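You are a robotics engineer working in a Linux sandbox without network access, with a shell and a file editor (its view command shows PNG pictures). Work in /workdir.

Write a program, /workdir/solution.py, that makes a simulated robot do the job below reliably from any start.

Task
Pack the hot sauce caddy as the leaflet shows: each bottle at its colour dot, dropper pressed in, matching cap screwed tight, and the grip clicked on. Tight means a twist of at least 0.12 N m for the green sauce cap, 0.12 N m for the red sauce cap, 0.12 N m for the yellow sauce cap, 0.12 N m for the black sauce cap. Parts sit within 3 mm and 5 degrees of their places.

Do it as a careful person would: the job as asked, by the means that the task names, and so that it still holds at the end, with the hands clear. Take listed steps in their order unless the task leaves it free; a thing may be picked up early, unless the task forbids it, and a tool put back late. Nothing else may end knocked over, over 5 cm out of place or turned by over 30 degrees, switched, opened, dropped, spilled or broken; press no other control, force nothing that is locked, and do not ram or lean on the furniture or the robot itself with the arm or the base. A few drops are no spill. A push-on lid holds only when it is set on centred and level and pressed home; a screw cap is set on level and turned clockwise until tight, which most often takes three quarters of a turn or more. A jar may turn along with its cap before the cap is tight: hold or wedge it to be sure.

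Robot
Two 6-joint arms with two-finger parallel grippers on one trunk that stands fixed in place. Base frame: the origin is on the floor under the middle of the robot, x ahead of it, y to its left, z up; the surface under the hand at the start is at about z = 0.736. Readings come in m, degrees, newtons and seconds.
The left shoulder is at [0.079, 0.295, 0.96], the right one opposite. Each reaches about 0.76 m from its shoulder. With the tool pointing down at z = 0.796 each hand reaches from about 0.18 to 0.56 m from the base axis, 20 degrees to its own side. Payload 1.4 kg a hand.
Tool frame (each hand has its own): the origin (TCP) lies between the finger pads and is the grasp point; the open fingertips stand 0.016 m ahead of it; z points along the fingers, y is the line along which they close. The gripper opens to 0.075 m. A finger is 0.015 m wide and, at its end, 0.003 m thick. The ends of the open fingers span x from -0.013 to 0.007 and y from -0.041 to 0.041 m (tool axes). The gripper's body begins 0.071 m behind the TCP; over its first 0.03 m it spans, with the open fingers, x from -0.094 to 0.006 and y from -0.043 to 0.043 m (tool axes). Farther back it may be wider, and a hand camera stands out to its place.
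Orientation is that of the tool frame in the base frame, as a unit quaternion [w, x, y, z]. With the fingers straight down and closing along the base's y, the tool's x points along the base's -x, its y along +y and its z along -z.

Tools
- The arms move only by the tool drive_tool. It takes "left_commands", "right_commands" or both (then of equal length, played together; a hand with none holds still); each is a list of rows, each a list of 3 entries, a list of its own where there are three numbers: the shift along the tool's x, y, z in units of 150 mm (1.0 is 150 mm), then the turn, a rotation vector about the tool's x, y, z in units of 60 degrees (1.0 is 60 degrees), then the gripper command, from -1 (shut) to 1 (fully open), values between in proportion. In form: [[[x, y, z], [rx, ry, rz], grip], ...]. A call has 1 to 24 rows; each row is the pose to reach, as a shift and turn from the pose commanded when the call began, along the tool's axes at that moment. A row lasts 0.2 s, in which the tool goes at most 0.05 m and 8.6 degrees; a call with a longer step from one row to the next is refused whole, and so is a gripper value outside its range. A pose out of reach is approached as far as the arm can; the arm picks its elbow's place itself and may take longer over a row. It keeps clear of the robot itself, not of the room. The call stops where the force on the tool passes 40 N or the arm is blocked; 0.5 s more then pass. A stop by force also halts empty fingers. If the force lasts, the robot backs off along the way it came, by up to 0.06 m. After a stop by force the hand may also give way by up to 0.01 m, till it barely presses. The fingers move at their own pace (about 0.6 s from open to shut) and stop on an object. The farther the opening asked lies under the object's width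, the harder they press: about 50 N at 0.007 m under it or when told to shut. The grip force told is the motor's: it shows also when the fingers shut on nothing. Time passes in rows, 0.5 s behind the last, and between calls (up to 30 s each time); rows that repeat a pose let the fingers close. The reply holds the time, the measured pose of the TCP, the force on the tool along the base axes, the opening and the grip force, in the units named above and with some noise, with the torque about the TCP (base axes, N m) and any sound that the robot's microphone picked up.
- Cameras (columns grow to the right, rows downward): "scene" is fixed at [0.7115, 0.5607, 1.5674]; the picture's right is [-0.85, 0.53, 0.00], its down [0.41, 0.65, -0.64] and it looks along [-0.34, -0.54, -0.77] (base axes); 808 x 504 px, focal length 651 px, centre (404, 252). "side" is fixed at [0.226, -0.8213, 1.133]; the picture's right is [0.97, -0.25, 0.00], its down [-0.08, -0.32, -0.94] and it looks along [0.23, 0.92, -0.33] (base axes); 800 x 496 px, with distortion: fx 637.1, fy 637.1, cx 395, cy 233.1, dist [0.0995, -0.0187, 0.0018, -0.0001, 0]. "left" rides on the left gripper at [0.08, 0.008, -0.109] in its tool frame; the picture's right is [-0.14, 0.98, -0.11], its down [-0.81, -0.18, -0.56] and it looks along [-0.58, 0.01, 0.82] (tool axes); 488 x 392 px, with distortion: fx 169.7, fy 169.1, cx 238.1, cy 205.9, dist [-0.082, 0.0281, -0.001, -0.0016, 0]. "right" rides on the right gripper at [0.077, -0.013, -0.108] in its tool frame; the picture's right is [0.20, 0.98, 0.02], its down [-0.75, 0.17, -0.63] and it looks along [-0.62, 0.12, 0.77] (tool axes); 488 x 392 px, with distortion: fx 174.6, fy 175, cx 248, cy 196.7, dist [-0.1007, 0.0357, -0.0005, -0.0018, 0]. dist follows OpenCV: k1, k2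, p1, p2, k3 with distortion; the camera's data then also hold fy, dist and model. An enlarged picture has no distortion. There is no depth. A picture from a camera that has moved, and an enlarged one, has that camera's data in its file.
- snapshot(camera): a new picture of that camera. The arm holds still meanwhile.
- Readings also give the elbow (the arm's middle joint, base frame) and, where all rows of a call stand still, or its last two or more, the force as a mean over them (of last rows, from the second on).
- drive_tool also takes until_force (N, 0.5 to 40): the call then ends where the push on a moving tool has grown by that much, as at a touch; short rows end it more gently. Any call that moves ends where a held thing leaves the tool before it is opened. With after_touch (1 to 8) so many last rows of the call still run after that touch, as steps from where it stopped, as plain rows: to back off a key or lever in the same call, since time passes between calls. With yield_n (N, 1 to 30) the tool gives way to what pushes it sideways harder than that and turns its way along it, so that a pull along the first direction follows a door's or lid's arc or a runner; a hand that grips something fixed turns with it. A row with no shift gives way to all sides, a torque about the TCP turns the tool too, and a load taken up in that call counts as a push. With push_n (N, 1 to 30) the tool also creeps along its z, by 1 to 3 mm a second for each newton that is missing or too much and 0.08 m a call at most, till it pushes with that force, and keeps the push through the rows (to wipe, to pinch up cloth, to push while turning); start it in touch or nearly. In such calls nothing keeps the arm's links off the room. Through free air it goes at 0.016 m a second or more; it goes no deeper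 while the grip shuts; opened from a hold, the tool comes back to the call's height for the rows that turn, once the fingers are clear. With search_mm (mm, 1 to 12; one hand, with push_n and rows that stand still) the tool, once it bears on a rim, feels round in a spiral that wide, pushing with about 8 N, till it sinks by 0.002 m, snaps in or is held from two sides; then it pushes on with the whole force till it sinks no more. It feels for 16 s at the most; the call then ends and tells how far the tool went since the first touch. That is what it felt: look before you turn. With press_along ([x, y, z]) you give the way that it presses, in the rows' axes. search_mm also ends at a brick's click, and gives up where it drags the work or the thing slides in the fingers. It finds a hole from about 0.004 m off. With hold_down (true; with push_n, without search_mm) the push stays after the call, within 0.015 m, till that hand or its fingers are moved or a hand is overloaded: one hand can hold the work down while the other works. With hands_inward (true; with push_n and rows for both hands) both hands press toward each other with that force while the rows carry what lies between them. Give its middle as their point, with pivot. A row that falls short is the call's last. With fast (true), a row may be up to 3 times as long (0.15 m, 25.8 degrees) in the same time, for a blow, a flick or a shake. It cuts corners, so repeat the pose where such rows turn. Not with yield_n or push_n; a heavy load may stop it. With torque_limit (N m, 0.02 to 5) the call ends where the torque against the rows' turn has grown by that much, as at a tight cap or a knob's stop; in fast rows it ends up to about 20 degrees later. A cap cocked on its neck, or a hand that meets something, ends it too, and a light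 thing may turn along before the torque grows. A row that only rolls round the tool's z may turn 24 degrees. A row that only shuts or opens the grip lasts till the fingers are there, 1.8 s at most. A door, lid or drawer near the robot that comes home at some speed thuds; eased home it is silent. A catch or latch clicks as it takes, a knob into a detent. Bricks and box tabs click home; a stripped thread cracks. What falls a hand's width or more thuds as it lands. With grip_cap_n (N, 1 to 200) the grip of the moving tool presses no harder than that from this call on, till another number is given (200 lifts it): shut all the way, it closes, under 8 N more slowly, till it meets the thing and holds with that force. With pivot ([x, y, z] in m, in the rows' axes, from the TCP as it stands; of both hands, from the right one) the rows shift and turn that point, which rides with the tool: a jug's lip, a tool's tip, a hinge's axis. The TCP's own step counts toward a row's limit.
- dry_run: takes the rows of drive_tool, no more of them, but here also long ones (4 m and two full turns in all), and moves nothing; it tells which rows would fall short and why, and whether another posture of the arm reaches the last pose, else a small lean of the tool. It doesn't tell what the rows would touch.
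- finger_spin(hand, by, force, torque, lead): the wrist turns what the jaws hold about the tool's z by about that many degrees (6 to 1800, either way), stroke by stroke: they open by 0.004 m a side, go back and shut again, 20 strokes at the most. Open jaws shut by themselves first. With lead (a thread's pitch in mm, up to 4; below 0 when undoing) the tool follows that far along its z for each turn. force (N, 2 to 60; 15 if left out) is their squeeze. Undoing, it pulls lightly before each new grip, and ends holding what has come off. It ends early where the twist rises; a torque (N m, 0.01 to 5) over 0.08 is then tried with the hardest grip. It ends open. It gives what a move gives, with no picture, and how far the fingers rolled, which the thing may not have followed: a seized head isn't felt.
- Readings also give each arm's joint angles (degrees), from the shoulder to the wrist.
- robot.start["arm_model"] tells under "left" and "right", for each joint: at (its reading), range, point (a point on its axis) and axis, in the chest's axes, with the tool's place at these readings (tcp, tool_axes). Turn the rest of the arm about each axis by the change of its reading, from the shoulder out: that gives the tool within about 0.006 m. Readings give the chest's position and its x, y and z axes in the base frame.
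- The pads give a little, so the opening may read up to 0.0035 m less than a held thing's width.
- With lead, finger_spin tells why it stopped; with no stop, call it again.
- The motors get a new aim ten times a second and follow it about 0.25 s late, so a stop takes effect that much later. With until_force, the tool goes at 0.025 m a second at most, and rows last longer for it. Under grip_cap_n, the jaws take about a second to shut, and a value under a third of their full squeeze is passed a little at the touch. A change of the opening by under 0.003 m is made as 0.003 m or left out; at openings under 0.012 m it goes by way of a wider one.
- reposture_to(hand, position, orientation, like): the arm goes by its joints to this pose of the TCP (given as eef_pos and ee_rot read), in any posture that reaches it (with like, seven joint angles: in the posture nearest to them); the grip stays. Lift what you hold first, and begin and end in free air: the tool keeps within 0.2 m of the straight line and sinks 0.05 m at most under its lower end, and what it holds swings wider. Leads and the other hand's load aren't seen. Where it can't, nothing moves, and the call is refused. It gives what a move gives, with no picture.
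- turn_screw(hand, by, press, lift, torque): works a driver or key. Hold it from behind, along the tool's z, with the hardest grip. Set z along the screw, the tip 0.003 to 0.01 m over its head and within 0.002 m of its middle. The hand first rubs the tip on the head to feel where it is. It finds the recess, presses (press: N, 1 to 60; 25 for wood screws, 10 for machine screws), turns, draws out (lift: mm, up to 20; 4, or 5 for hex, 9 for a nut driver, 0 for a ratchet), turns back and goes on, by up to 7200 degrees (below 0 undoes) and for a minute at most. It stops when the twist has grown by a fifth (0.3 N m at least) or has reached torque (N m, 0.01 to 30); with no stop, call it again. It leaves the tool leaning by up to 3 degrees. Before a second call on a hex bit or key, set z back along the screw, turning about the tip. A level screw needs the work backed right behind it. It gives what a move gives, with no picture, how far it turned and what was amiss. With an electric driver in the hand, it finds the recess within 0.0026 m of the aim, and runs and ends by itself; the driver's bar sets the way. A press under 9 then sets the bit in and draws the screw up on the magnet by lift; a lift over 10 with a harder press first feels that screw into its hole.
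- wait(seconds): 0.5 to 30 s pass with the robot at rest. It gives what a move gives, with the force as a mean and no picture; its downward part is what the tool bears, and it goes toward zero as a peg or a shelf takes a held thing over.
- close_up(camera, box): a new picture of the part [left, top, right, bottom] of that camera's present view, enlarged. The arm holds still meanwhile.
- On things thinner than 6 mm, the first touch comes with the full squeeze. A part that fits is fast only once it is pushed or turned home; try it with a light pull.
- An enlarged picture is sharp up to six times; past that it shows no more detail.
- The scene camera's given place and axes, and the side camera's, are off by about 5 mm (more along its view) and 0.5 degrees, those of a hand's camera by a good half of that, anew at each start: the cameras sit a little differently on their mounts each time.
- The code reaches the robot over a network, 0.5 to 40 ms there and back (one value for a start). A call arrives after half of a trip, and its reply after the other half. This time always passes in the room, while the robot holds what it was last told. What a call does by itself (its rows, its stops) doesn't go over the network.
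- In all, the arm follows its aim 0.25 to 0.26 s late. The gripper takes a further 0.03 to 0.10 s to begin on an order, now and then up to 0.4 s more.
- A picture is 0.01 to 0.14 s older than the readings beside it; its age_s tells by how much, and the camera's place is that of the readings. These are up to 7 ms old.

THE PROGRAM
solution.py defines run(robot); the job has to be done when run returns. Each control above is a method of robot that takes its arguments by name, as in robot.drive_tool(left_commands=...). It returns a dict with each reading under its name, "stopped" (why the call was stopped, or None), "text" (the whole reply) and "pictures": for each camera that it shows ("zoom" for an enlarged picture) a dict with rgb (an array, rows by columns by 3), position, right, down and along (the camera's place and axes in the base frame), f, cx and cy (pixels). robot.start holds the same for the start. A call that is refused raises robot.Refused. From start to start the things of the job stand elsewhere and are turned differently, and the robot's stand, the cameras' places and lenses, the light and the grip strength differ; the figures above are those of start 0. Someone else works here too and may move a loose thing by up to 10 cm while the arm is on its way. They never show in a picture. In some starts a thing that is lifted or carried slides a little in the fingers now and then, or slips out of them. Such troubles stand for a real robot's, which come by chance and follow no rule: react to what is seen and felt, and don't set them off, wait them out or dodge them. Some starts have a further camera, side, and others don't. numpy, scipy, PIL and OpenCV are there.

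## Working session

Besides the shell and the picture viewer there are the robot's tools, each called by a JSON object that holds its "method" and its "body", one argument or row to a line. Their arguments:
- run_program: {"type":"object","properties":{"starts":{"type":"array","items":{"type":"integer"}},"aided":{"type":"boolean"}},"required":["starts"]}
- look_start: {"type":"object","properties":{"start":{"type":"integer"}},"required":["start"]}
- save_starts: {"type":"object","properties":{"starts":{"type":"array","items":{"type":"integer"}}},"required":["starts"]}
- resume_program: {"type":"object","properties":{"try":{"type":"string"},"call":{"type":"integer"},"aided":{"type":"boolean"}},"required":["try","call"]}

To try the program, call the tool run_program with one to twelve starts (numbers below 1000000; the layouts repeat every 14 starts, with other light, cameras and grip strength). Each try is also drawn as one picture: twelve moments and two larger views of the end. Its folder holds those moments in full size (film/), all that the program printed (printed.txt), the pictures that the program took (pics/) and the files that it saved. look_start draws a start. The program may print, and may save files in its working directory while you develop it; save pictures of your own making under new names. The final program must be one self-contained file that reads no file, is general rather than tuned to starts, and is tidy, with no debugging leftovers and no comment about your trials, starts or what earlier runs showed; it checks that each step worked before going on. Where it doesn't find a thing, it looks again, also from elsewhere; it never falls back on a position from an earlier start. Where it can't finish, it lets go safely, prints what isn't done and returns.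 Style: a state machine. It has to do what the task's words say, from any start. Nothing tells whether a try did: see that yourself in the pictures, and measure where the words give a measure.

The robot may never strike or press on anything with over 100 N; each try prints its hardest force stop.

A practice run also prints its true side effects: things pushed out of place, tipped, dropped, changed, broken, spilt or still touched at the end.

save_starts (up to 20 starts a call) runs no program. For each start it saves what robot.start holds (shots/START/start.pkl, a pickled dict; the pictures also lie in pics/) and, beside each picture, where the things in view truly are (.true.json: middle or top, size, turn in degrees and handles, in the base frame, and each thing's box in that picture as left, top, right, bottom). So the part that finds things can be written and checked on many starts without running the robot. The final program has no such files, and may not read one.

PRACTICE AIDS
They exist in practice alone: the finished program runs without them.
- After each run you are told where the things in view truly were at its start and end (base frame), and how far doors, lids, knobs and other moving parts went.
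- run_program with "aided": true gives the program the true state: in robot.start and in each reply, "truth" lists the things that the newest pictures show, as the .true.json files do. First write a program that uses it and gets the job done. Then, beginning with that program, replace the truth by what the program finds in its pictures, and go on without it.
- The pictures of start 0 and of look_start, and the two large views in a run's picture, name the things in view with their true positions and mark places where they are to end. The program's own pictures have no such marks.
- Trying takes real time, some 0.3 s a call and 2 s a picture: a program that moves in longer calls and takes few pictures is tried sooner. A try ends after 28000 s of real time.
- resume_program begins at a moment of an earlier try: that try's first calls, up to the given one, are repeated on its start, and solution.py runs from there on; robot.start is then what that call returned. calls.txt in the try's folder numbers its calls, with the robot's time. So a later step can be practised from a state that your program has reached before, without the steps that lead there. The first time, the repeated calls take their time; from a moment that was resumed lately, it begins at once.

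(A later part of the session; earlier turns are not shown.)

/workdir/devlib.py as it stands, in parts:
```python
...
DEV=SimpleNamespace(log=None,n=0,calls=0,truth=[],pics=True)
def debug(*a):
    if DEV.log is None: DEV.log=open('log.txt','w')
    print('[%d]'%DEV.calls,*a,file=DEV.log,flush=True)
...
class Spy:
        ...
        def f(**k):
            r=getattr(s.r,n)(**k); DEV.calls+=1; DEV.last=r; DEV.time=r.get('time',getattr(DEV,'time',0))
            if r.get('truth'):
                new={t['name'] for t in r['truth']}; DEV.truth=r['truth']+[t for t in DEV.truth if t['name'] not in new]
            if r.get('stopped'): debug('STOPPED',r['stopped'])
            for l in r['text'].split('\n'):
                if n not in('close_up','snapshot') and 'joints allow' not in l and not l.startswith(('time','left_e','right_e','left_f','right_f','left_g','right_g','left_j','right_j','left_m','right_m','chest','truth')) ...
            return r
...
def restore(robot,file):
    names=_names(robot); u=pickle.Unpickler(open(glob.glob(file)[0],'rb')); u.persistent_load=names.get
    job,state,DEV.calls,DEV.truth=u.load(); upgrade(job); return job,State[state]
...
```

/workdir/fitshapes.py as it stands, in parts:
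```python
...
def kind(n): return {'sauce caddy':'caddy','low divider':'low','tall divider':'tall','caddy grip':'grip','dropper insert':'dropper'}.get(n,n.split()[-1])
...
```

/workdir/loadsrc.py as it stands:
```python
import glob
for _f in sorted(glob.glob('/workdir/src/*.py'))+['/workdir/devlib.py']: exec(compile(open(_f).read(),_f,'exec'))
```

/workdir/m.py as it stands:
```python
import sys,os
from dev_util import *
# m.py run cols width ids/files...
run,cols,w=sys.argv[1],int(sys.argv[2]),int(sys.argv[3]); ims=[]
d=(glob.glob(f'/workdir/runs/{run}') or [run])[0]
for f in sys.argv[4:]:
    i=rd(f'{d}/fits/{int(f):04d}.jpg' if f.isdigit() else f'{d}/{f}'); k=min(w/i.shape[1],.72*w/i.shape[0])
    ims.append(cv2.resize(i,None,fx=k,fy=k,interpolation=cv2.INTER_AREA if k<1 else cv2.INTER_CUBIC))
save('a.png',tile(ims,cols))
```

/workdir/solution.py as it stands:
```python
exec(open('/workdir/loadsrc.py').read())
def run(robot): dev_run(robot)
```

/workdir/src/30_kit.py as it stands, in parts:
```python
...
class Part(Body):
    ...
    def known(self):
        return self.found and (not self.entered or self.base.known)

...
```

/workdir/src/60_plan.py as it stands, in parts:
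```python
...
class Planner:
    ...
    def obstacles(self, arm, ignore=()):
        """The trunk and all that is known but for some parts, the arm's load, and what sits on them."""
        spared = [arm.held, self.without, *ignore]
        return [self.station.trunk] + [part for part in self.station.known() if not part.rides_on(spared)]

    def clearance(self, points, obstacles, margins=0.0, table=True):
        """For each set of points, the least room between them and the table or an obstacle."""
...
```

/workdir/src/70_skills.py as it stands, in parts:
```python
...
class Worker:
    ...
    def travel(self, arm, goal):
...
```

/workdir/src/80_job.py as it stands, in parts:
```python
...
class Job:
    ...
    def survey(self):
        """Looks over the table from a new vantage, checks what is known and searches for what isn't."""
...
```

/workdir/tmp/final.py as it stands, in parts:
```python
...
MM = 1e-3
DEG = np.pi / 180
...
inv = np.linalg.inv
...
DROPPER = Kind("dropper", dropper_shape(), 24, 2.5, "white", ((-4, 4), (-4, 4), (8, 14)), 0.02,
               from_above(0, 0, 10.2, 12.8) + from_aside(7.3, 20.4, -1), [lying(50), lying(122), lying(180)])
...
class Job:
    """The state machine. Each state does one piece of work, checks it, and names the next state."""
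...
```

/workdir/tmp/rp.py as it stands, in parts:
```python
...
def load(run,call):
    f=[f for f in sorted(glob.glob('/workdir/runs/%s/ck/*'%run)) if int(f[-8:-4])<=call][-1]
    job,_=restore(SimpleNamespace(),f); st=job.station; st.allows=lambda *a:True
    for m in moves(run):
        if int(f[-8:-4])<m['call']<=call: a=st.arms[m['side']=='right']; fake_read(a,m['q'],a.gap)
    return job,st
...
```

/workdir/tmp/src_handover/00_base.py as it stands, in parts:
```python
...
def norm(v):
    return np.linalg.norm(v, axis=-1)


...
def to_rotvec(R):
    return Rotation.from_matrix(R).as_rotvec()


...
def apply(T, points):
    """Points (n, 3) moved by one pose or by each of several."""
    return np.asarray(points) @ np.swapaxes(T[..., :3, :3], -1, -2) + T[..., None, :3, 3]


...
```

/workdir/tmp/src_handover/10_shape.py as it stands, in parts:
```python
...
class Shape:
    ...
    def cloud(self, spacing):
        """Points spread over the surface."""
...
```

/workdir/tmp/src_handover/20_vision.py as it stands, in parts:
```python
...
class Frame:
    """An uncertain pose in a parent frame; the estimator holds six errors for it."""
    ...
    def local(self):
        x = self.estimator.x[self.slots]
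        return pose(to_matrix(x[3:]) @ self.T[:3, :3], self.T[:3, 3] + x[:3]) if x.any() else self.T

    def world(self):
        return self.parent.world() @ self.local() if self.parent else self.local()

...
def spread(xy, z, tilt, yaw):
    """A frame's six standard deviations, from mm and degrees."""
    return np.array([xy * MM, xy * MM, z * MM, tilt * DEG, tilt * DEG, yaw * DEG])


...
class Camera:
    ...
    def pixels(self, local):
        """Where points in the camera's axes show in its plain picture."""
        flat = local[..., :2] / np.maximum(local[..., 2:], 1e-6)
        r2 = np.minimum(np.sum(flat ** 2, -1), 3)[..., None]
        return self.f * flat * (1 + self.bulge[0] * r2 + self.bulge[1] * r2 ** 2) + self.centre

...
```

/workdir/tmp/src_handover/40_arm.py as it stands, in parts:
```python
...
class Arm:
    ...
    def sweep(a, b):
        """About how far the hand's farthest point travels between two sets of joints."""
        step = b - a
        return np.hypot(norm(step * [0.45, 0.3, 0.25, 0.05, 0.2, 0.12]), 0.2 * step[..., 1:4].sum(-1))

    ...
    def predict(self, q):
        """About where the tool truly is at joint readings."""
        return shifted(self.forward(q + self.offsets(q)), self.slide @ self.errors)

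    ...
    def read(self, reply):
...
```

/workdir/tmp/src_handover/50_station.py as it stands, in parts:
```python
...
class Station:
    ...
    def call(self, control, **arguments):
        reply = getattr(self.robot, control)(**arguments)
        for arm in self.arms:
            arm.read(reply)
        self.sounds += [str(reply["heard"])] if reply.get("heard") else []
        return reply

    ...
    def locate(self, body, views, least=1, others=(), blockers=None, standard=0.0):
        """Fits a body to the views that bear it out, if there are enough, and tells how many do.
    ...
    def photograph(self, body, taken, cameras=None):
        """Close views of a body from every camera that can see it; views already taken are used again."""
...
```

```bash
cd /workdir && python m.py 041_start19 4 400 421 422 423 426 444 445 446 612 613 614 874 875; ./L 041_start19 940 1040 230 -f | grep -v TEXT | head -40
```

```text
[945] fit black bottle x2 2 #392 le 0.90/0.6 d0.5 #393 sc 0.85/0.2 d0.4
[947] fit dropper x2 28 #394 le 0.97/0.7 d6.6 #395 sc 0.96/0.6 d6.6
[947] inserted [-0.0 0.0 0.3] t[0.6 0.5] dropper [423.1 32.0 902.6] yaw 15.5 tilt 0.8 | true [422.0 32.0 902.0] yaw 141.0 tilt 0 || black bottle [423.0 31.8 826.5] yaw 0.0 tilt 0.0 | true [422.0 32.0 826.0] yaw 168.0 tilt 0
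[947] judge dropper True [-0.0 0.0 0.3] t[0.6 0.5]
[947] STATE DROPPERS t 786 cpu 70 mb 467
[947] fetch black cap direct 1.4 plan 1.4 left [-1.2 0.0 29.0] slant 10 goal [423.0 31.8 144.6] [-0.0 0.0 1.0]
[952] fit black cap x2 36 #396 le 0.98/1.0 d1.3 #397 ri 0.91/1.0 d7.9 #398 sc 0.98/1.0 d0.7
[956] fit black cap x2 1 #399 le 0.96/1.0 d0.3 #400 ri 0.90/0.5 d0.1
[957] grasp black cap [398.8 282.1 771.9] yaw -5.7 tilt 0.2 | true [398.0 281.0 772.0] yaw -123.0 tilt 0 gap 28.2 of 29.3
[961] fit black cap x2 6 #401 le 0.94/0.8 d0.2 #402 ri 0.93/0.5 d0.6 #403 sc 0.91/0.3 d0.5
[961] held black cap [396.3 282.6 783.8] yaw -5.5 tilt 1.0 | true [396.0 281.0 784.0] yaw -123.0 tilt 1 [-0.2 0.2 0.0] [-0.0 0.0 0.2]
[964] fit dropper x2 1 #404 le 0.84/0.5 d0.3 #405 sc 0.96/0.8 d0.5
[966] fit black bottle x2 0 #406 sc 0.86/0.2 d0.2
[969] fit black cap x2 20 #407 le 0.96/0.8 d0.9 #408 ri 0.88/0.6 d2.3 #409 sc 0.92/0.5 d1.8
[969] line_up 11.39 black cap [423.3 41.4 933.5] yaw 45.1 tilt 0.2 | true [422.0 41.0 933.0] yaw -73.0 tilt 1 || black bottle [423.2 32.0 826.8] yaw 0.0 tilt 0.1 | true [422.0 32.0 826.0] yaw 168.0 tilt 0
[972] fit dropper x2 0 
[973] fit black bottle x2 0 #410 sc 0.87/0.2 d0.2
[976] fit black cap x2 11 #411 le 0.95/0.7 d0.3 #412 ri 0.86/0.6 d1.0 #413 sc 0.92/0.4 d1.0
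[976] line_up 0.29 black cap [423.4 31.7 920.3] yaw 44.9 tilt 0.7 | true [422.0 31.0 920.0] yaw -73.0 tilt 1 || black bottle [423.2 31.9 826.7] yaw 0.0 tilt 0.1 | true [422.0 32.0 826.0] yaw 168.0 tilt 0
[977] peck 0 [-0.8 0.5 7.6] t[1.2 -0.8] of 11.6 [-2.2 2.2 -0.6]
[980] press 4 [-2.9 2.1 -3.1] t[0.8 -0.6] [-0.4 0.1 1.5] []
[980] down [-2.9 2.1 -3.1] t[0.8 -0.6] [-0.4 0.1 1.5]
[984] fit dropper x2 0 
[985] fit black bottle x2 7 #414 sc 0.89/0.2 d3.9
[987] fit black cap x2 9 #415 le 0.95/0.9 d2.4 #416 sc 0.93/0.7 d2.5
[987] inserted [-0.5 1.6 -2.3] t[0.3 0.1] black cap [420.1 36.2 904.5] yaw 45.0 tilt 0.3 | true [419.0 35.0 904.0] yaw -73.0 tilt 0 || black bottle [420.5 34.7 826.8] yaw 0.0 tilt 0.1 | true [419.0 35.0 826.0] yaw 168.0 tilt 0
[987] judge black cap True [-0.5 1.6 -2.3] t[0.3 0.1]
[987] STATE CAPS t 822 cpu 72 mb 467
[988] screwing black cap right cost 6.3 slant 14 stroke 70
[993] fit black cap x2 53 #417 le 0.94/1.0 d4.2 #418 sc 0.90/0.7 d0.6
[995] fit black bottle x2 6 #419 le 0.76/0.6 d0.6 #420 sc 0.87/0.3 d0.7
[998] grasp black bottle [420.4 35.1 826.0] yaw 0.0 tilt 0.5 | true [419.0 35.0 826.0] yaw 168.0 tilt 0 gap 31.3 of 30.0
[1003] fit black cap x2 15 #421 le 0.80/1.0 d1.3 #422 ri !0.19/0.9 d0.6 #423 sc 0.91/0.8 d0.6
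[1006] fit black bottle x2 2 #424 le 0.79/0.4 d0.2 #425 ri !0.18/0.3 d0.1
[1023] fit black cap x2 2 #426 le 0.86/0.7 d0.5 #427 ri !0.25/0.8 d0.6 #428 sc 0.70/0.8 d0.6
[1029] stroke [0.0 -0.0 -0.4] t[-0.0 0.0] force 20 twist 0.03 idle 0.03 gap 28.9 [-2.2 -1.7 5.4] true [419.0 34.0 904.0] yaw -142.0 tilt 0 true [419.0 34.0 826.0] yaw 168.0 tilt 0
[1035] fit black cap x2 29 #429 le 0.91/0.7 d2.2 #430 ri 0.82/0.8 d3.8 #431 sc !0.21/0.7 d2.4
[1038] stroke [0.0 0.0 0.2] t[0.0 0.0] force 20 twist -0.02 idle 0.03 gap 28.9 [-3.1 -2.1 5.2] true [419.0 34.0 903.0] yaw 148.0 tilt 0 true [419.0 34.0 826.0] yaw 168.0 tilt 0
```

View /workdir/tmp/a.png

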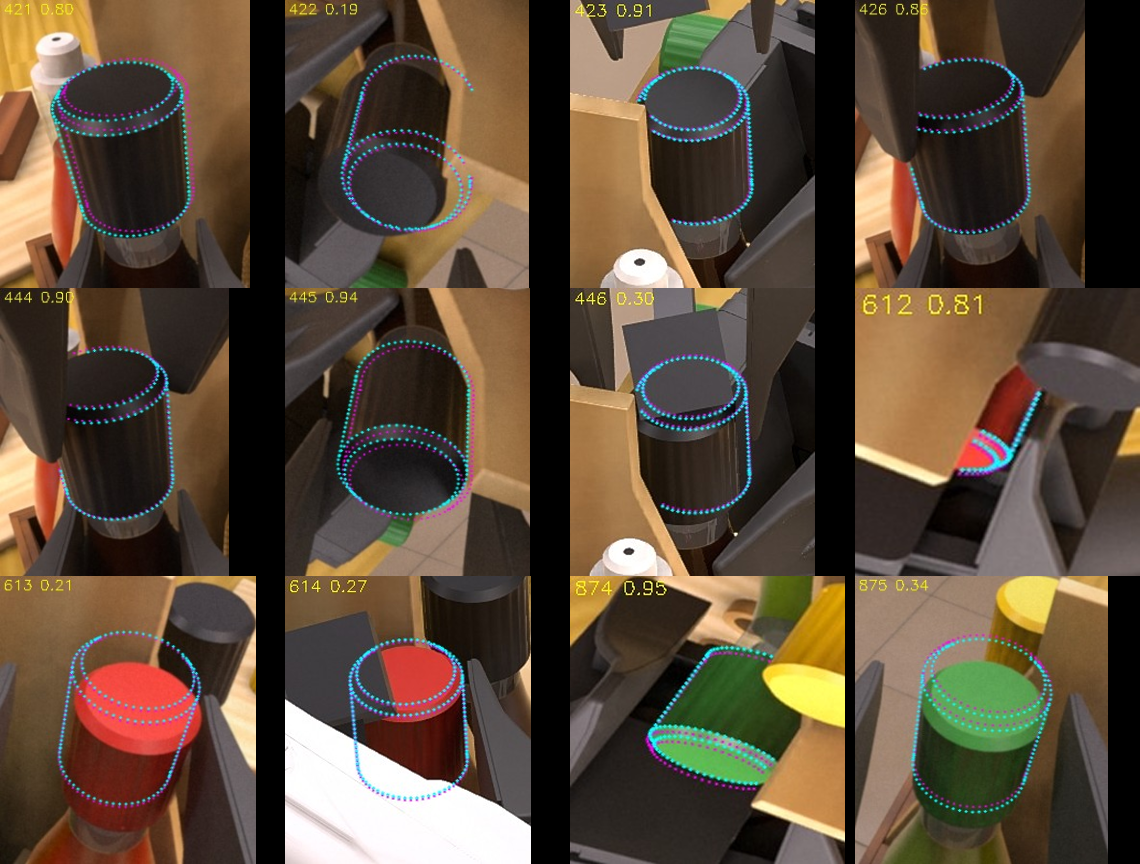

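```bash
cd /workdir && cat > tmp/ae.py <<'E'
__name__='x'; exec(open('/workdir/tmp/rp.py').read())
for d in sorted(glob.glob('/workdir/runs/04[01]_*')+glob.glob('/workdir/runs/038_*')):
    fs=sorted(glob.glob(d+'/ck/*'))
    try: job,_=restore(SimpleNamespace(),fs[-1])
    except Exception as e: print(d,e); continue
    st=job.station
    for a in st.arms:
        sd=np.sqrt(np.diag(st.estimator.P)[a.slots])/DEG
        print(d[-11:],fs[-1][-8:-4],a.side[0],a.errors[:6]/DEG,a.errors[6:9]/MM,'sag',a.errors[9:13]/DEG,sd[9:13])
E
python tmp/ae.py | sed 's/  */ /g'; ls runs/010_start3 runs/010_start11 2>/dev/null | head; ls *.py tmp/*.py | tr '\n' ' '
```

```text
/038_start0 2041 l [-0.1 -0.7 0.1 2.3 0.2 -0.3] [2.8 6.5 0.8] sag [ 2.4 0.7 4.5 15.2] [0.2 0.4 0.9 4.1]
/038_start0 2041 r [-0.4 -0.4 0.2 -0.8 -1.1 4.4] [3.8 2.2 1.7] sag [ 1.9 -0.5 7.3 -2.3] [0.2 0.4 0.9 3.7]
038_start10 2706 l [-0.2 -0.5 0.2 1.0 -1.1 -1.9] [2.0 3.9 0.4] sag [2.0 0.6 4.1 6.3] [0.2 0.4 0.8 3.1]
038_start10 2706 r [ 1.0 0.1 -1.2 6.5 1.5 -1.5] [ 1.8 -7.1 -2.7] sag [ 1.8 3.4 9.8 -18.1] [0.1 0.6 1.1 4.7]
038_start12 1986 l [ 0.1 -0.8 0.2 -3.5 0.7 0.1] [ 2.0 -3.1 0.9] sag [1.9 0.4 4.5 2.9] [0.2 0.4 0.9 3.9]
038_start12 1986 r [-0.1 -0.5 -0.0 -1.3 0.2 0.2] [2.6 1.4 1.1] sag [1.8 0.4 6.3 6.3] [0.2 0.4 0.8 3.4]
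/038_start2 2186 l [ 0.2 -0.5 0.1 0.1 1.7 -0.7] [ 2.2 2.1 -1.5] sag [1.3 1.7 5.1 7.5] [0.2 0.4 0.9 3.2]
/038_start2 2186 r [ 0.7 -0.6 0.3 1.6 1.1 1.2] [ 4.2 -2.8 -0.5] sag [ 1.6 0.4 6.2 -0.0] [0.2 0.4 0.9 3.3]
/038_start3 2748 l [ 0.8 -0.4 -0.0 1.5 2.6 0.5] [3.0 0.6 0.5] sag [1.7 1.4 4.2 1.4] [0.2 0.3 0.7 3.3]
/038_start3 2748 r [ 0.0 -0.3 0.3 -2.3 0.4 2.2] [ 1.3 -0.6 1.7] sag [ 1.1 0.3 4.2 13.9] [0.2 0.5 1.1 3.4]
/038_start5 1191 l [ 0.9 0.3 -0.3 3.0 1.7 -1.4] [ 1.2 13.6 -2.5] sag [ 1.6 -1.1 3.4 25.4] [0.4 0.8 1.4 6.2]
/038_start5 1191 r [-0.3 0.7 0.8 4.3 0.7 -0.6] [-0.9 -1.9 -1.3] sag [0.1 0.0 8.0 3.4] [0.2 0.8 1.5 5.0]
/038_start6 2512 l [-0.2 -0.6 -0.2 0.6 -0.6 3.2] [ 2.6 -2.0 1.7] sag [ 2.8 0.0 6.9 -9.3] [0.2 0.2 0.8 2.4]
/038_start6 2512 r [ 0.2 -0.3 -0.4 -2.8 0.7 -2.0] [ 2.8 -0.1 -0.3] sag [ 2.1 0.6 9.1 -12.6] [0.2 0.4 1.0 3.0]
/038_start7 2054 l [ 0.2 -0.6 0.1 -2.4 1.0 0.4] [ 3.0 -1.3 -1.1] sag [1.9 1.7 5.5 5.5] [0.1 0.4 0.8 2.6]
/038_start7 2054 r [-0.3 -0.5 -0.0 0.4 -1.4 0.4] [4.1 1.2 0.1] sag [1.9 0.3 5.0 7.8] [0.2 0.4 0.9 3.2]
/038_start8 2164 l [-0.3 -1.0 -0.0 0.3 1.0 -4.4] [ 4.6 2.6 -0.6] sag [ 2.7 0.7 4.1 11.6] [0.2 0.4 1.0 4.1]
/038_start8 2164 r [-0.1 -0.6 0.4 -0.5 -1.0 2.2] [ 4.6 0.4 -0.9] sag [2.6 0.3 5.9 1.2] [0.1 0.3 0.6 3.3]
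/038_start9 1584 l [-0.4 -0.1 -0.1 1.1 0.1 -0.1] [3.3 4.9 1.2] sag [1.1 1.2 5.1 9.3] [0.3 0.3 0.8 2.9]
/038_start9 1584 r [-0.6 -0.0 -0.1 2.4 -3.1 -1.3] [ 2.8 -3.0 0.3] sag [ 1.1 0.7 4.2 11.4] [0.1 0.5 1.0 4.0]
/workdir/runs/040_start0 list index out of range
/workdir/runs/040_start1 list index out of range
041_start15 2973 l [-0.2 -0.3 -0.7 -0.1 -0.0 -0.3] [ 3.2 1.4 -0.3] sag [2.3 0.5 4.7 4.4] [0.1 0.4 0.7 2.6]
041_start15 2973 r [ 0.1 -0.3 -0.0 1.5 0.5 0.7] [ 4.2 -2.0 -2.2] sag [ 1.7 1.9 4.0 14.2] [0.1 0.4 0.9 3.0]
041_start17 2579 l [ 0.8 -0.5 0.0 1.5 2.6 0.5] [ 3.4 1.1 -0.4] sag [ 2.0 1.0 5.3 -2.9] [0.2 0.4 0.8 2.7]
041_start17 2579 r [ 0.0 -0.3 -0.1 -2.3 0.4 2.2] [ 1.4 -0.2 0.2] sag [ 1.2 0.9 4.5 11.9] [0.2 0.5 1.0 3.2]
041_start19 2374 l [ 0.6 0.3 -0.1 2.1 2.1 -0.9] [3.2 5.3 0.5] sag [ 0.5 0.7 5.4 -3.0] [0.2 0.3 0.7 2.4]
041_start19 2374 r [-0.2 0.0 -0.3 5.0 0.8 -0.2] [ 3.3 -8.9 0.3] sag [ 1.0 0.1 9.6 18.7] [0.2 0.4 0.8 4.0]
041_start20 2497 l [-0.1 -0.7 0.0 0.6 -0.6 2.9] [-0.1 -0.1 0.2] sag [ 2.8 -0.2 6.1 -2.1] [0.2 0.3 0.8 2.9]
041_start20 2497 r [ 0.2 -0.5 -0.2 -2.9 0.8 -1.9] [ 0.0 1.4 -0.7] sag [ 2.4 0.8 7.6 -1.9] [0.2 0.5 1.1 4.0]
041_start21 2496 l [ 0.3 -1.0 0.4 -2.5 1.0 0.4] [ 2.6 0.2 -1.0] sag [2.7 1.3 4.5 9.5] [0.2 0.4 0.9 2.8]
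041_start21 2496 r [-0.4 -0.3 -0.2 0.5 -1.5 -0.3] [2.8 2.2 0.5] sag [ 1.7 0.5 8.0 10.4] [0.2 0.4 0.9 3.2]
041_start22 2428 l [-0.4 -0.8 -0.2 0.3 1.0 -5.3] [ 3.2 3.2 -0.9] sag [2.4 1.5 5.2 4.4] [0.2 0.4 0.9 3.3]
041_start22 2428 r [-0.1 -0.2 0.3 -0.4 -1.1 2.6] [ 3.4 1.8 -0.5] sag [2.0 0.8 4.6 9.2] [0.2 0.3 0.7 3.1]
041_start23 1354 l [-0.2 -0.0 0.3 1.1 0.1 -0.5] [ 4.5 2.3 -1.2] sag [ 0.9 0.2 5.7 -3.3] [0.2 0.6 1.1 3.8]
041_start23 1354 r [-0.5 -0.4 0.3 2.3 -3.1 -1.4] [ 2.8 -5.3 -0.2] sag [ 1.4 0.5 5.5 -7.9] [0.2 0.6 1.3 5.0]
041_start24 1267 l [-0.3 -0.0 0.2 1.0 -1.1 -2.5] [1.6 4.6 0.6] sag [ 1.4 -0.5 4.2 -1.7] [0.2 0.5 0.9 4.0]
041_start24 1267 r [ 0.8 -0.3 0.5 5.9 1.4 -2.6] [ 1.0 -8.1 -3.6] sag [ 2.2 -0.0 8.3 -21.2] [0.2 0.7 1.1 3.9]
041_start26 2245 l [-0.4 -0.7 0.3 -3.6 0.6 0.4] [-3.8 -2.3 2.1] sag [ 2.0 0.5 4.7 12.5] [0.2 0.4 0.9 3.7]
041_start26 2245 r [ 0.4 -0.5 0.0 -1.2 0.1 0.2] [-0.4 2.7 1.8] sag [ 1.6 -0.0 6.4 10.5] [0.2 0.4 1.0 3.5]
041_start27 2166 l [-0.3 -0.2 -0.4 2.3 -0.8 -1.9] [ 5.1 3.6 -1.6] sag [2.1 0.7 5.3 7.3] [0.2 0.3 0.8 2.5]
041_start27 2166 r [-0.4 -0.3 -0.3 -0.4 -0.8 -1.8] [ 4.0 0.1 -0.7] sag [ 2.3 1.3 4.6 -2.6] [0.2 0.4 1.2 2.8]
runs/010_start11:
calls.txt
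film
film.png
fit.pkl
log.pkl
printed.txt
solution.py

runs/010_start3:
armerr.py armerr2.py build.py dev_util.py devlib.py ed.py fitfinger.py fitshapes.py kin.py loadsrc.py m.py mont.py mv.py ov.py solution.py tmp/ae.py tmp/an.py tmp/b.py tmp/bd.py tmp/col.py tmp/det.py tmp/dr.py tmp/e.py tmp/e1.py tmp/e2.py tmp/e3.py tmp/e4.py tmp/e5.py tmp/e6.py tmp/e7.py tmp/e8.py tmp/final.py tmp/fitp.py tmp/fitq.py tmp/fr.py tmp/fs.py tmp/gen.py tmp/handov.py tmp/ho.py tmp/ho2.py tmp/kp.py tmp/lo.py tmp/lowplan.py tmp/ly.py tmp/mc.py tmp/mem.py tmp/mer.py tmp/nr.py tmp/pk.py tmp/pl.py tmp/prof.py tmp/q4.py tmp/ref.py tmp/rp.py tmp/rt.py tmp/rt0.py tmp/sc.py tmp/sc2.py tmp/sc3.py tmp/screwplan.py tmp/sol_cap.py tmp/sol_dev.py tmp/sol_insert.py tmp/sol_screw.py tmp/sol_survey.py tmp/sol_twohand.py tmp/t.py tmp/t1.py tmp/t2.py tmp/twohand.py tmp/why.py 
```

```bash
cd /workdir && cat armerr2.py; cat runs/010_start3/solution.py | head -50; python - <<'E'
import pickle
d=pickle.load(open('/workdir/runs/010_start3/fit.pkl','rb')); print(type(d), d.keys() if isinstance(d,dict) else [type(x) for x in d[:5]])
E
```

```text
import pickle
from kin import *
from scipy.optimize import least_squares
np.set_printoptions(precision=2,suppress=True,linewidth=200,floatmode='fixed',sign=' ')
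def lever(k,q):
    # gravity levers (m) of the hand about each joint
    z=lambda q:(k.fk(q)@[-.04,0,-.14,1])[...,2]
    return -(z(q+1e-6*np.eye(6))-z(q))/1e-6
for s in(3,11,12):
  F=pickle.load(open(f'runs/010_start{s}/fit.pkl','rb'))
  for side in('left','right'):
    G=[g for g in F['G'].values() if g['side']==side and g['q']>.6 and g['sd'][:3].max()<.0004]; k=Kin(side)
    Q=np.array([k.ik(g['read']@g['off']) for g in G]); E=np.array([k.ik(g['cmd']) for g in G])-Q; L=np.array([lever(k,q) for q in Q]); C=np.array([g['T'] for g in G]); off=inv(G[0]['off'])
    sg=np.r_[[3]*3,[.3]*3,.5,.5,.5,3,3,3,10,10,10,[3]*5,[.2]*6,[.2]*2]
    def tool(x):
        q=Q+(x[6:12]+L*np.r_[0,x[15:20]]+np.tanh(E/D/.1)*x[20:26]+np.tanh(L/.003)*np.r_[0,0,0,x[26:28],0])*D
        return pose(p=x[12:15]*1e-3)@k.fk(q)
    def res(x):
        T=tool(x)@pose(p=x[:3]*1e-3)@off@pose(ex(x[3:6]*D))
        return np.c_[(C-T)[:,:3,3]*1e3,rv(C[:,:3,:3]@T[:,:3,:3].transpose(0,2,1))/D]
    x=least_squares(lambda x:np.r_[(res(x)/([.3]*3+[.06]*3)).ravel(),x/sg],np.zeros(28)).x
    print(s,side[0],len(G),'res',res(x).std(0),'mt',x[:3],'mr',x[3:6],'q',x[6:12],'wt',x[12:15],'\n    sag',x[15:20],'back',x[20:26],x[26:])
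import sys,pickle,time; sys.path.insert(0,'/workdir')
from kin import *
from dev_util import proj
def run(robot):
    A={s:DevArm(robot,s) for s in('left','right')}; P=robot.start['pictures']; log=[]
    tr=robot.start['truth']; rng=np.random.default_rng(1)
    def rec(tag,p,a=None): log.append((tag,p,a.side if a else None,a.r if a else None,a.cmd if a else None))
    for s,a in A.items(): a.sync(pose(tool_R(-50*a.sg),[.25,-.55*a.sg,1.0]))
    for c in('side','scene'): rec(c,robot.snapshot(camera=c)['pictures'][c])
    for t in tr:
        for c in('side','scene'):
            try: rec(c,zoom_at(robot,c,P[c],t['centre'],np.linalg.norm(t['size'])/2))
            except robot.Refused as e: pass
    for s,a in A.items():
        n=0
        while n<36:
            az=rng.uniform(-10,40)*a.sg; r=rng.uniform(.3,.52)
            T=pose(tool_R(az,rng.uniform(-5,40),rng.uniform(-90,90),rng.uniform(-20,20)),a.base+[r*np.cos(az*D),r*np.sin(az*D),rng.uniform(.01,.06)])
            q=a.ik(T)
            if (q<LO+.1).any() or (q>HI-.1).any(): continue
            path=a.fk(np.linspace(a.ik(a.cmd),q,10))
            if min((path@[0,0,0,1])[:,2].min(),(path@[.09,0,-.1,1])[:,2].min(),(path@[-.09,0,-.04,1])[:,2].min())<.968: continue
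            n+=1; a.grip=[1,-1,0][n%3]; a.goq(q,hold=4)
            p=robot.snapshot(camera=s)['pictures'][s]; rec('wide',p,a)
            if n<10: rec('own',zoom_at(robot,s,p,a.r[s+'_eef_pos'],.045),a)
            for t in [tr[i] for i in rng.permutation(len(tr))[:7]]+[tr[0]]:
                u,v=proj(p,t['centre']); d=np.array(t['centre'])-p['position']
                if 30<u<458 and 20<v<230 and d@p['along']>.5*np.linalg.norm(d) and np.linalg.norm(d)<.5:
                    try: rec('zoom',zoom_at(robot,s,p,t['centre'],np.linalg.norm(t['size'])/2+.02),a)
                    except robot.Refused as e: pass
        a.go(pose(tool_R(-50*a.sg),[.25,-.55*a.sg,1.0]))
    pickle.dump((robot.start,log),open('log.pkl','wb'))
<class 'dict'> dict_keys(['dims', 'scale', 'B', 'G'])
```

```bash
cd /workdir && python armerr2.py | sed 's/  */ /g'; du -sh runs/*/pics 2>/dev/null | tr '\n' ' '
```

```text
3 l 32 res [ 0.31 0.30 0.41 0.21 0.07 0.08] mt [-1.20 3.49 4.17] mr [-0.02 -0.03 -0.12] q [ 0.69 -0.22 0.15 1.60 2.80 0.38] wt [ 5.92 -3.07 -1.15] 
 sag [ 0.76 -0.17 3.96 -0.14 -0.50] back [-0.15 -0.04 -0.01 -0.04 -0.06 -0.03] [ 0.00 -0.01]
3 r 28 res [ 0.30 0.34 0.31 0.11 0.06 0.06] mt [-0.58 2.43 0.88] mr [-0.01 0.12 0.07] q [ 0.00 -0.57 -0.13 -2.28 0.38 2.25] wt [-9.67 -0.83 1.28] 
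 sag [ 1.04 1.00 2.97 1.05 2.92] back [-0.14 -0.06 -0.04 -0.04 -0.04 -0.05] [-0.01 0.13]
11 l 34 res [ 0.45 0.26 0.59 0.17 0.09 0.07] mt [ 1.51 -0.39 1.31] mr [ 0.09 -0.03 0.01] q [-0.40 -0.24 0.33 -1.87 -1.07 -0.62] wt [-5.63 -0.37 3.28] 
 sag [ 0.60 1.68 2.53 0.60 -0.37] back [-0.16 -0.02 -0.02 -0.02 -0.07 -0.06] [-0.01 0.08]
11 r 27 res [ 0.27 0.39 0.46 0.21 0.11 0.07] mt [ 0.81 -0.48 -1.07] mr [ 0.01 0.30 0.27] q [-0.18 -0.74 0.27 1.48 -0.34 1.06] wt [ 7.43 -1.48 -1.65] 
 sag [ 1.45 1.16 2.81 -3.15 -0.21] back [-0.11 -0.08 0.00 -0.02 -0.09 -0.06] [ 0.01 0.10]
12 l 33 res [ 0.63 0.37 0.44 0.24 0.11 0.08] mt [-2.25 2.07 3.15] mr [ 0.07 -0.06 -0.10] q [ 0.02 -0.37 0.82 -3.92 0.76 0.03] wt [-15.75 -1.20 2.85] 
 sag [ 0.98 -1.47 3.97 2.31 -0.19] back [-0.14 -0.00 0.00 -0.03 -0.07 -0.05] [-0.02 -0.01]
12 r 34 res [ 0.37 0.37 0.37 0.16 0.07 0.09] mt [ 1.64 -2.63 0.68] mr [ 0.46 0.05 0.10] q [-0.03 -0.71 0.05 -1.13 0.28 0.40] wt [-5.86 0.14 -0.92] 
 sag [ 1.17 -0.08 3.41 0.46 2.85] back [-0.11 -0.05 -0.03 -0.03 -0.11 -0.07] [ 0.00 0.07]
573M	runs/041_start15/pics 347M	runs/041_start17/pics 353M	runs/041_start19/pics 439M	runs/041_start22/pics 239M	runs/041_start23/pics 285M	runs/041_start24/pics 
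```

```bash
cd /workdir && cat tmp/sol_dev.py; cat build.py; cp -r src tmp/src_ctx9; cat > solution.py <<'E'
exec(open('/workdir/loadsrc.py').read())
def run(robot):
    robot=Spy(robot); DEV.pics=False
    job=Job(robot); st=job.station; W=job.worker; P=job.planner; rng=np.random.default_rng(3); out=[]
    job.survey()
    parts=[p for p in st.known() if p.kind.grasps and p.kind is not DROPPER]
    for arm in st.arms:
        cam=st.cameras[arm.side]; n=0; home=arm.q.copy()
        Q=rng.uniform((-10,-10,30,-10,6,-110),(50,80,125,85,174,110),(30000,6))*DEG
        T=arm.predict(Q); Q=Q[(T[:,2,3]>st.level+.1)&(T[:,0,3]>.25)&(T[:,0,3]<.58)&(abs(T[:,1,3])<.36)&(T[:,2,3]<st.level+.42)&(T[:,2,2]<.1)]
        C=apply(inv(arm.predict(Q)@arm.mount.local()),np.array([p.centre for p in parts])); px=cam.pixels(C)
        Q=Q[(((px>30)&(px<[458,260])).all(-1)&(norm(C)<.55)).sum(1)>=5][:600]
        Q=Q[P.clearance(arm.cloud(Q),P.obstacles(arm))>.029]
        S=[0]
        while len(S)<45: S.append(np.min([norm((Q-Q[k])*[1,1.5,1,1,1,.5]) for k in S],0).argmax())
        Q=list(Q[S])
        while Q:
            q=Q.pop(int(np.argmin([arm.sweep(arm.q,q) for q in Q])))
            try: W.travel(arm,q)
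            except (Trouble,robot.Refused) as e: debug('skip',e); continue
            st.call('wait',seconds=.5)
            cam.frame=Frame(st.estimator,None,arm.mount.world(),spread(3,3,.7,.7)); pred=cam.frame.T.copy(); taken=[]; k=0
            px=cam.pixels(apply(inv(pred),np.array([p.centre for p in parts])))
            for p in [p for p,u in zip(parts,px) if ((u>15)&(u<cam.size-15)).all()][:9]:
                k+=st.locate(p,st.photograph(p,taken,[cam]),standard=.78)
            out.append(dict(side=arm.side,q=arm.q.copy(),sense=arm.sense.copy(),frame=cam.frame,pred=pred,k=k,mount=arm.mount.local())); debug('pose',arm.q/DEG,k,(cam.frame.T-pred)[:3,3]/MM,to_rotvec(cam.frame.T[:3,:3]@pred[:3,:3].T)/DEG)
            cam.frame=arm.mount
        try: W.travel(arm,home)
        except Trouble as e: debug(e)
    for o in out: f=o.pop('frame'); o['T']=f.T; o['slots']=f.slots
    pickle.dump((out,st.estimator.P),open('cal.pkl','wb'))
E
rm -rf runs/041_start{15,17,23}/pics
```

```text
exec(open('/workdir/loadsrc.py').read())
def run(robot): dev_run(robot)
# python build.py [dev]  -> solution.py (final self-contained, or the dev loader)
import glob,sys,shutil
if 'dev' in sys.argv: shutil.copy('/workdir/tmp/sol_dev.py','/workdir/solution.py'); sys.exit()
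s=''.join(l for f in sorted(glob.glob('/workdir/src/*.py')) for l in open(f) if not l.rstrip().endswith('# DEV'))
compile(s,'solution.py','exec'); assert 'debug' not in s
open('/workdir/tmp/final.py','w').write(s)
if 'keep' not in sys.argv: open('/workdir/solution.py','w').write(s)
print(len(s.split('\n')),'lines')
```

{"method": "run_program", "body": {
  "starts": [19,22,24],
  "aided": true
}}

```text
start 19: the program ran to its end; ended at 490 s after 899 calls; force stops 0; side effects: none; picture: runs/042_start19/film.png
truly, at the start (base frame, m): sauce caddy middle [0.528, 0.037, 0.775], turned -79.0 degrees; low divider middle [0.516, -0.196, 0.78], turned 98.0 degrees; tall divider middle [0.567, -0.187, 0.849], turned 105.0 degrees; green sauce bottle middle [0.658, 0.291, 0.829], turned -67.0 degrees; red sauce bottle middle [0.581, 0.171, 0.829], turned 149.0 degrees; yellow sauce bottle middle [0.67, 0.166, 0.829], turned -131.0 degrees; black sauce bottle middle [0.528, 0.265, 0.829], turned 100.0 degrees; caddy grip middle [0.45, -0.224, 0.769], turned -115.0 degrees; dropper insert middle [0.561, -0.096, 0.765], turned 110.0 degrees; green sauce cap middle [0.358, 0.242, 0.76], turned -93.0 degrees; dropper insert middle [0.49, -0.34, 0.755], turned -64.0 degrees; red sauce cap middle [0.444, 0.432, 0.762], turned 7.0 degrees; dropper insert middle [0.487, -0.277, 0.765], turned -160.0 degrees; yellow sauce cap middle [0.455, 0.217, 0.772], turned -51.0 degrees; dropper insert middle [0.356, -0.258, 0.765], turned -99.0 degrees; black sauce cap middle [0.398, 0.281, 0.772], turned -123.0 degrees
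truly, at the end (base frame, m): sauce caddy middle [0.528, 0.037, 0.775], turned -79.0 degrees; low divider middle [0.516, -0.196, 0.78], turned 98.0 degrees; tall divider middle [0.567, -0.187, 0.849], turned 105.0 degrees; green sauce bottle middle [0.658, 0.291, 0.829], turned -67.0 degrees; red sauce bottle middle [0.581, 0.171, 0.829], turned 149.0 degrees; yellow sauce bottle middle [0.67, 0.166, 0.829], turned -131.0 degrees; black sauce bottle middle [0.528, 0.265, 0.829], turned 100.0 degrees; caddy grip middle [0.45, -0.224, 0.769], turned -115.0 degrees; dropper insert middle [0.561, -0.096, 0.765], turned 110.0 degrees; green sauce cap middle [0.358, 0.242, 0.76], turned -93.0 degrees; dropper insert middle [0.49, -0.34, 0.755], turned -64.0 degrees; red sauce cap middle [0.444, 0.432, 0.762], turned 7.0 degrees; dropper insert middle [0.487, -0.277, 0.765], turned -160.0 degrees; yellow sauce cap middle [0.455, 0.217, 0.772], turned -51.0 degrees; dropper insert middle [0.356, -0.258, 0.765], turned -99.0 degrees; black sauce cap middle [0.398, 0.281, 0.772], turned -123.0 degrees

start 22: the program ran to its end; ended at 495 s after 854 calls; force stops 0; side effects: none; picture: runs/042_start22/film.png
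truly, at the start (base frame, m): sauce caddy middle [0.518, -0.096, 0.768], turned 137.0 degrees; low divider middle [0.478, -0.325, 0.773], turned 84.0 degrees; tall divider middle [0.547, -0.332, 0.838], turned 84.0 degrees; green sauce bottle middle [0.462, 0.16, 0.82], turned 176.0 degrees; red sauce bottle middle [0.603, 0.084, 0.82], turned 89.0 degrees; yellow sauce bottle middle [0.466, 0.083, 0.82], turned 121.0 degrees; black sauce bottle middle [0.586, 0.14, 0.82], turned 122.0 degrees; caddy grip middle [0.418, -0.359, 0.762], turned -78.0 degrees; dropper insert middle [0.349, -0.447, 0.749], turned 12.0 degrees; green sauce cap middle [0.37, 0.091, 0.766], turned -169.0 degrees; dropper insert middle [0.303, -0.269, 0.749], turned 74.0 degrees; red sauce cap middle [0.384, 0.26, 0.766], turned 160.0 degrees; dropper insert middle [0.29, -0.327, 0.749], turned 105.0 degrees; yellow sauce cap middle [0.39, 0.141, 0.766], turned -147.0 degrees; dropper insert middle [0.384, -0.274, 0.759], turned 134.0 degrees; black sauce cap middle [0.338, 0.168, 0.766], turned -64.0 degrees
truly, at the end (base frame, m): sauce caddy middle [0.518, -0.096, 0.768], turned 137.0 degrees; low divider middle [0.478, -0.325, 0.773], turned 84.0 degrees; tall divider middle [0.547, -0.332, 0.838], turned 84.0 degrees; green sauce bottle middle [0.462, 0.16, 0.82], turned 176.0 degrees; red sauce bottle middle [0.603, 0.084, 0.82], turned 89.0 degrees; yellow sauce bottle middle [0.466, 0.083, 0.82], turned 121.0 degrees; black sauce bottle middle [0.586, 0.14, 0.82], turned 122.0 degrees; caddy grip middle [0.418, -0.359, 0.762], turned -78.0 degrees; dropper insert middle [0.349, -0.447, 0.749], turned 12.0 degrees; green sauce cap middle [0.37, 0.091, 0.766], turned -169.0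 degrees; dropper insert middle [0.303, -0.269, 0.749], turned 74.0 degrees; red sauce cap middle [0.384, 0.26, 0.766], turned 160.0 degrees; dropper insert middle [0.29, -0.327, 0.749], turned 105.0 degrees; yellow sauce cap middle [0.39, 0.141, 0.766], turned -147.0 degrees; dropper insert middle [0.384, -0.274, 0.759], turned 134.0 degrees; black sauce cap middle [0.338, 0.168, 0.766], turned -64.0 degrees

start 24: the program ran to its end; ended at 467 s after 886 calls; force stops 0; side effects: none; picture: runs/042_start24/film.png
truly, at the start (base frame, m): sauce caddy middle [0.512, 0.14, 0.774], turned 168.0 degrees; low divider middle [0.564, -0.069, 0.78], turned 110.0 degrees; tall divider middle [0.63, -0.045, 0.844], turned 110.0 degrees; green sauce bottle middle [0.568, 0.345, 0.826], turned 142.0 degrees; red sauce bottle middle [0.567, 0.424, 0.826], turned 114.0 degrees; yellow sauce bottle middle [0.456, 0.439, 0.826], turned -75.0 degrees; black sauce bottle middle [0.472, 0.321, 0.826], turned -104.0 degrees; caddy grip middle [0.481, -0.112, 0.769], turned -57.0 degrees; dropper insert middle [0.435, -0.059, 0.766], turned -170.0 degrees; green sauce cap middle [0.341, 0.333, 0.772], turned 126.0 degrees; dropper insert middle [0.532, -0.082, 0.765], turned 69.0 degrees; red sauce cap middle [0.36, 0.553, 0.762], turned 36.0 degrees; dropper insert middle [0.387, -0.023, 0.765], turned -25.0 degrees; yellow sauce cap middle [0.362, 0.297, 0.772], turned 19.0 degrees; dropper insert middle [0.67, -0.069, 0.765], turned 113.0 degrees; black sauce cap middle [0.393, 0.407, 0.772], turned 157.0 degrees
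truly, at the end (base frame, m): sauce caddy middle [0.512, 0.14, 0.774], turned 168.0 degrees; low divider middle [0.564, -0.069, 0.78], turned 110.0 degrees; tall divider middle [0.63, -0.045, 0.844], turned 110.0 degrees; green sauce bottle middle [0.568, 0.345, 0.826], turned 142.0 degrees; red sauce bottle middle [0.567, 0.424, 0.826], turned 114.0 degrees; yellow sauce bottle middle [0.456, 0.439, 0.826], turned -75.0 degrees; black sauce bottle middle [0.472, 0.321, 0.826], turned -104.0 degrees; caddy grip middle [0.481, -0.112, 0.769], turned -57.0 degrees; dropper insert middle [0.435, -0.059, 0.766], turned -170.0 degrees; green sauce cap middle [0.341, 0.333, 0.772], turned 126.0 degrees; dropper insert middle [0.532, -0.082, 0.765], turned 69.0 degrees; red sauce cap middle [0.36, 0.553, 0.762], turned 36.0 degrees; dropper insert middle [0.387, -0.023, 0.765], turned -25.0 degrees; yellow sauce cap middle [0.362, 0.297, 0.772], turned 19.0 degrees; dropper insert middle [0.67, -0.069, 0.765], turned 113.0 degrees; black sauce cap middle [0.393, 0.407, 0.772], turned 157.0 degrees
```

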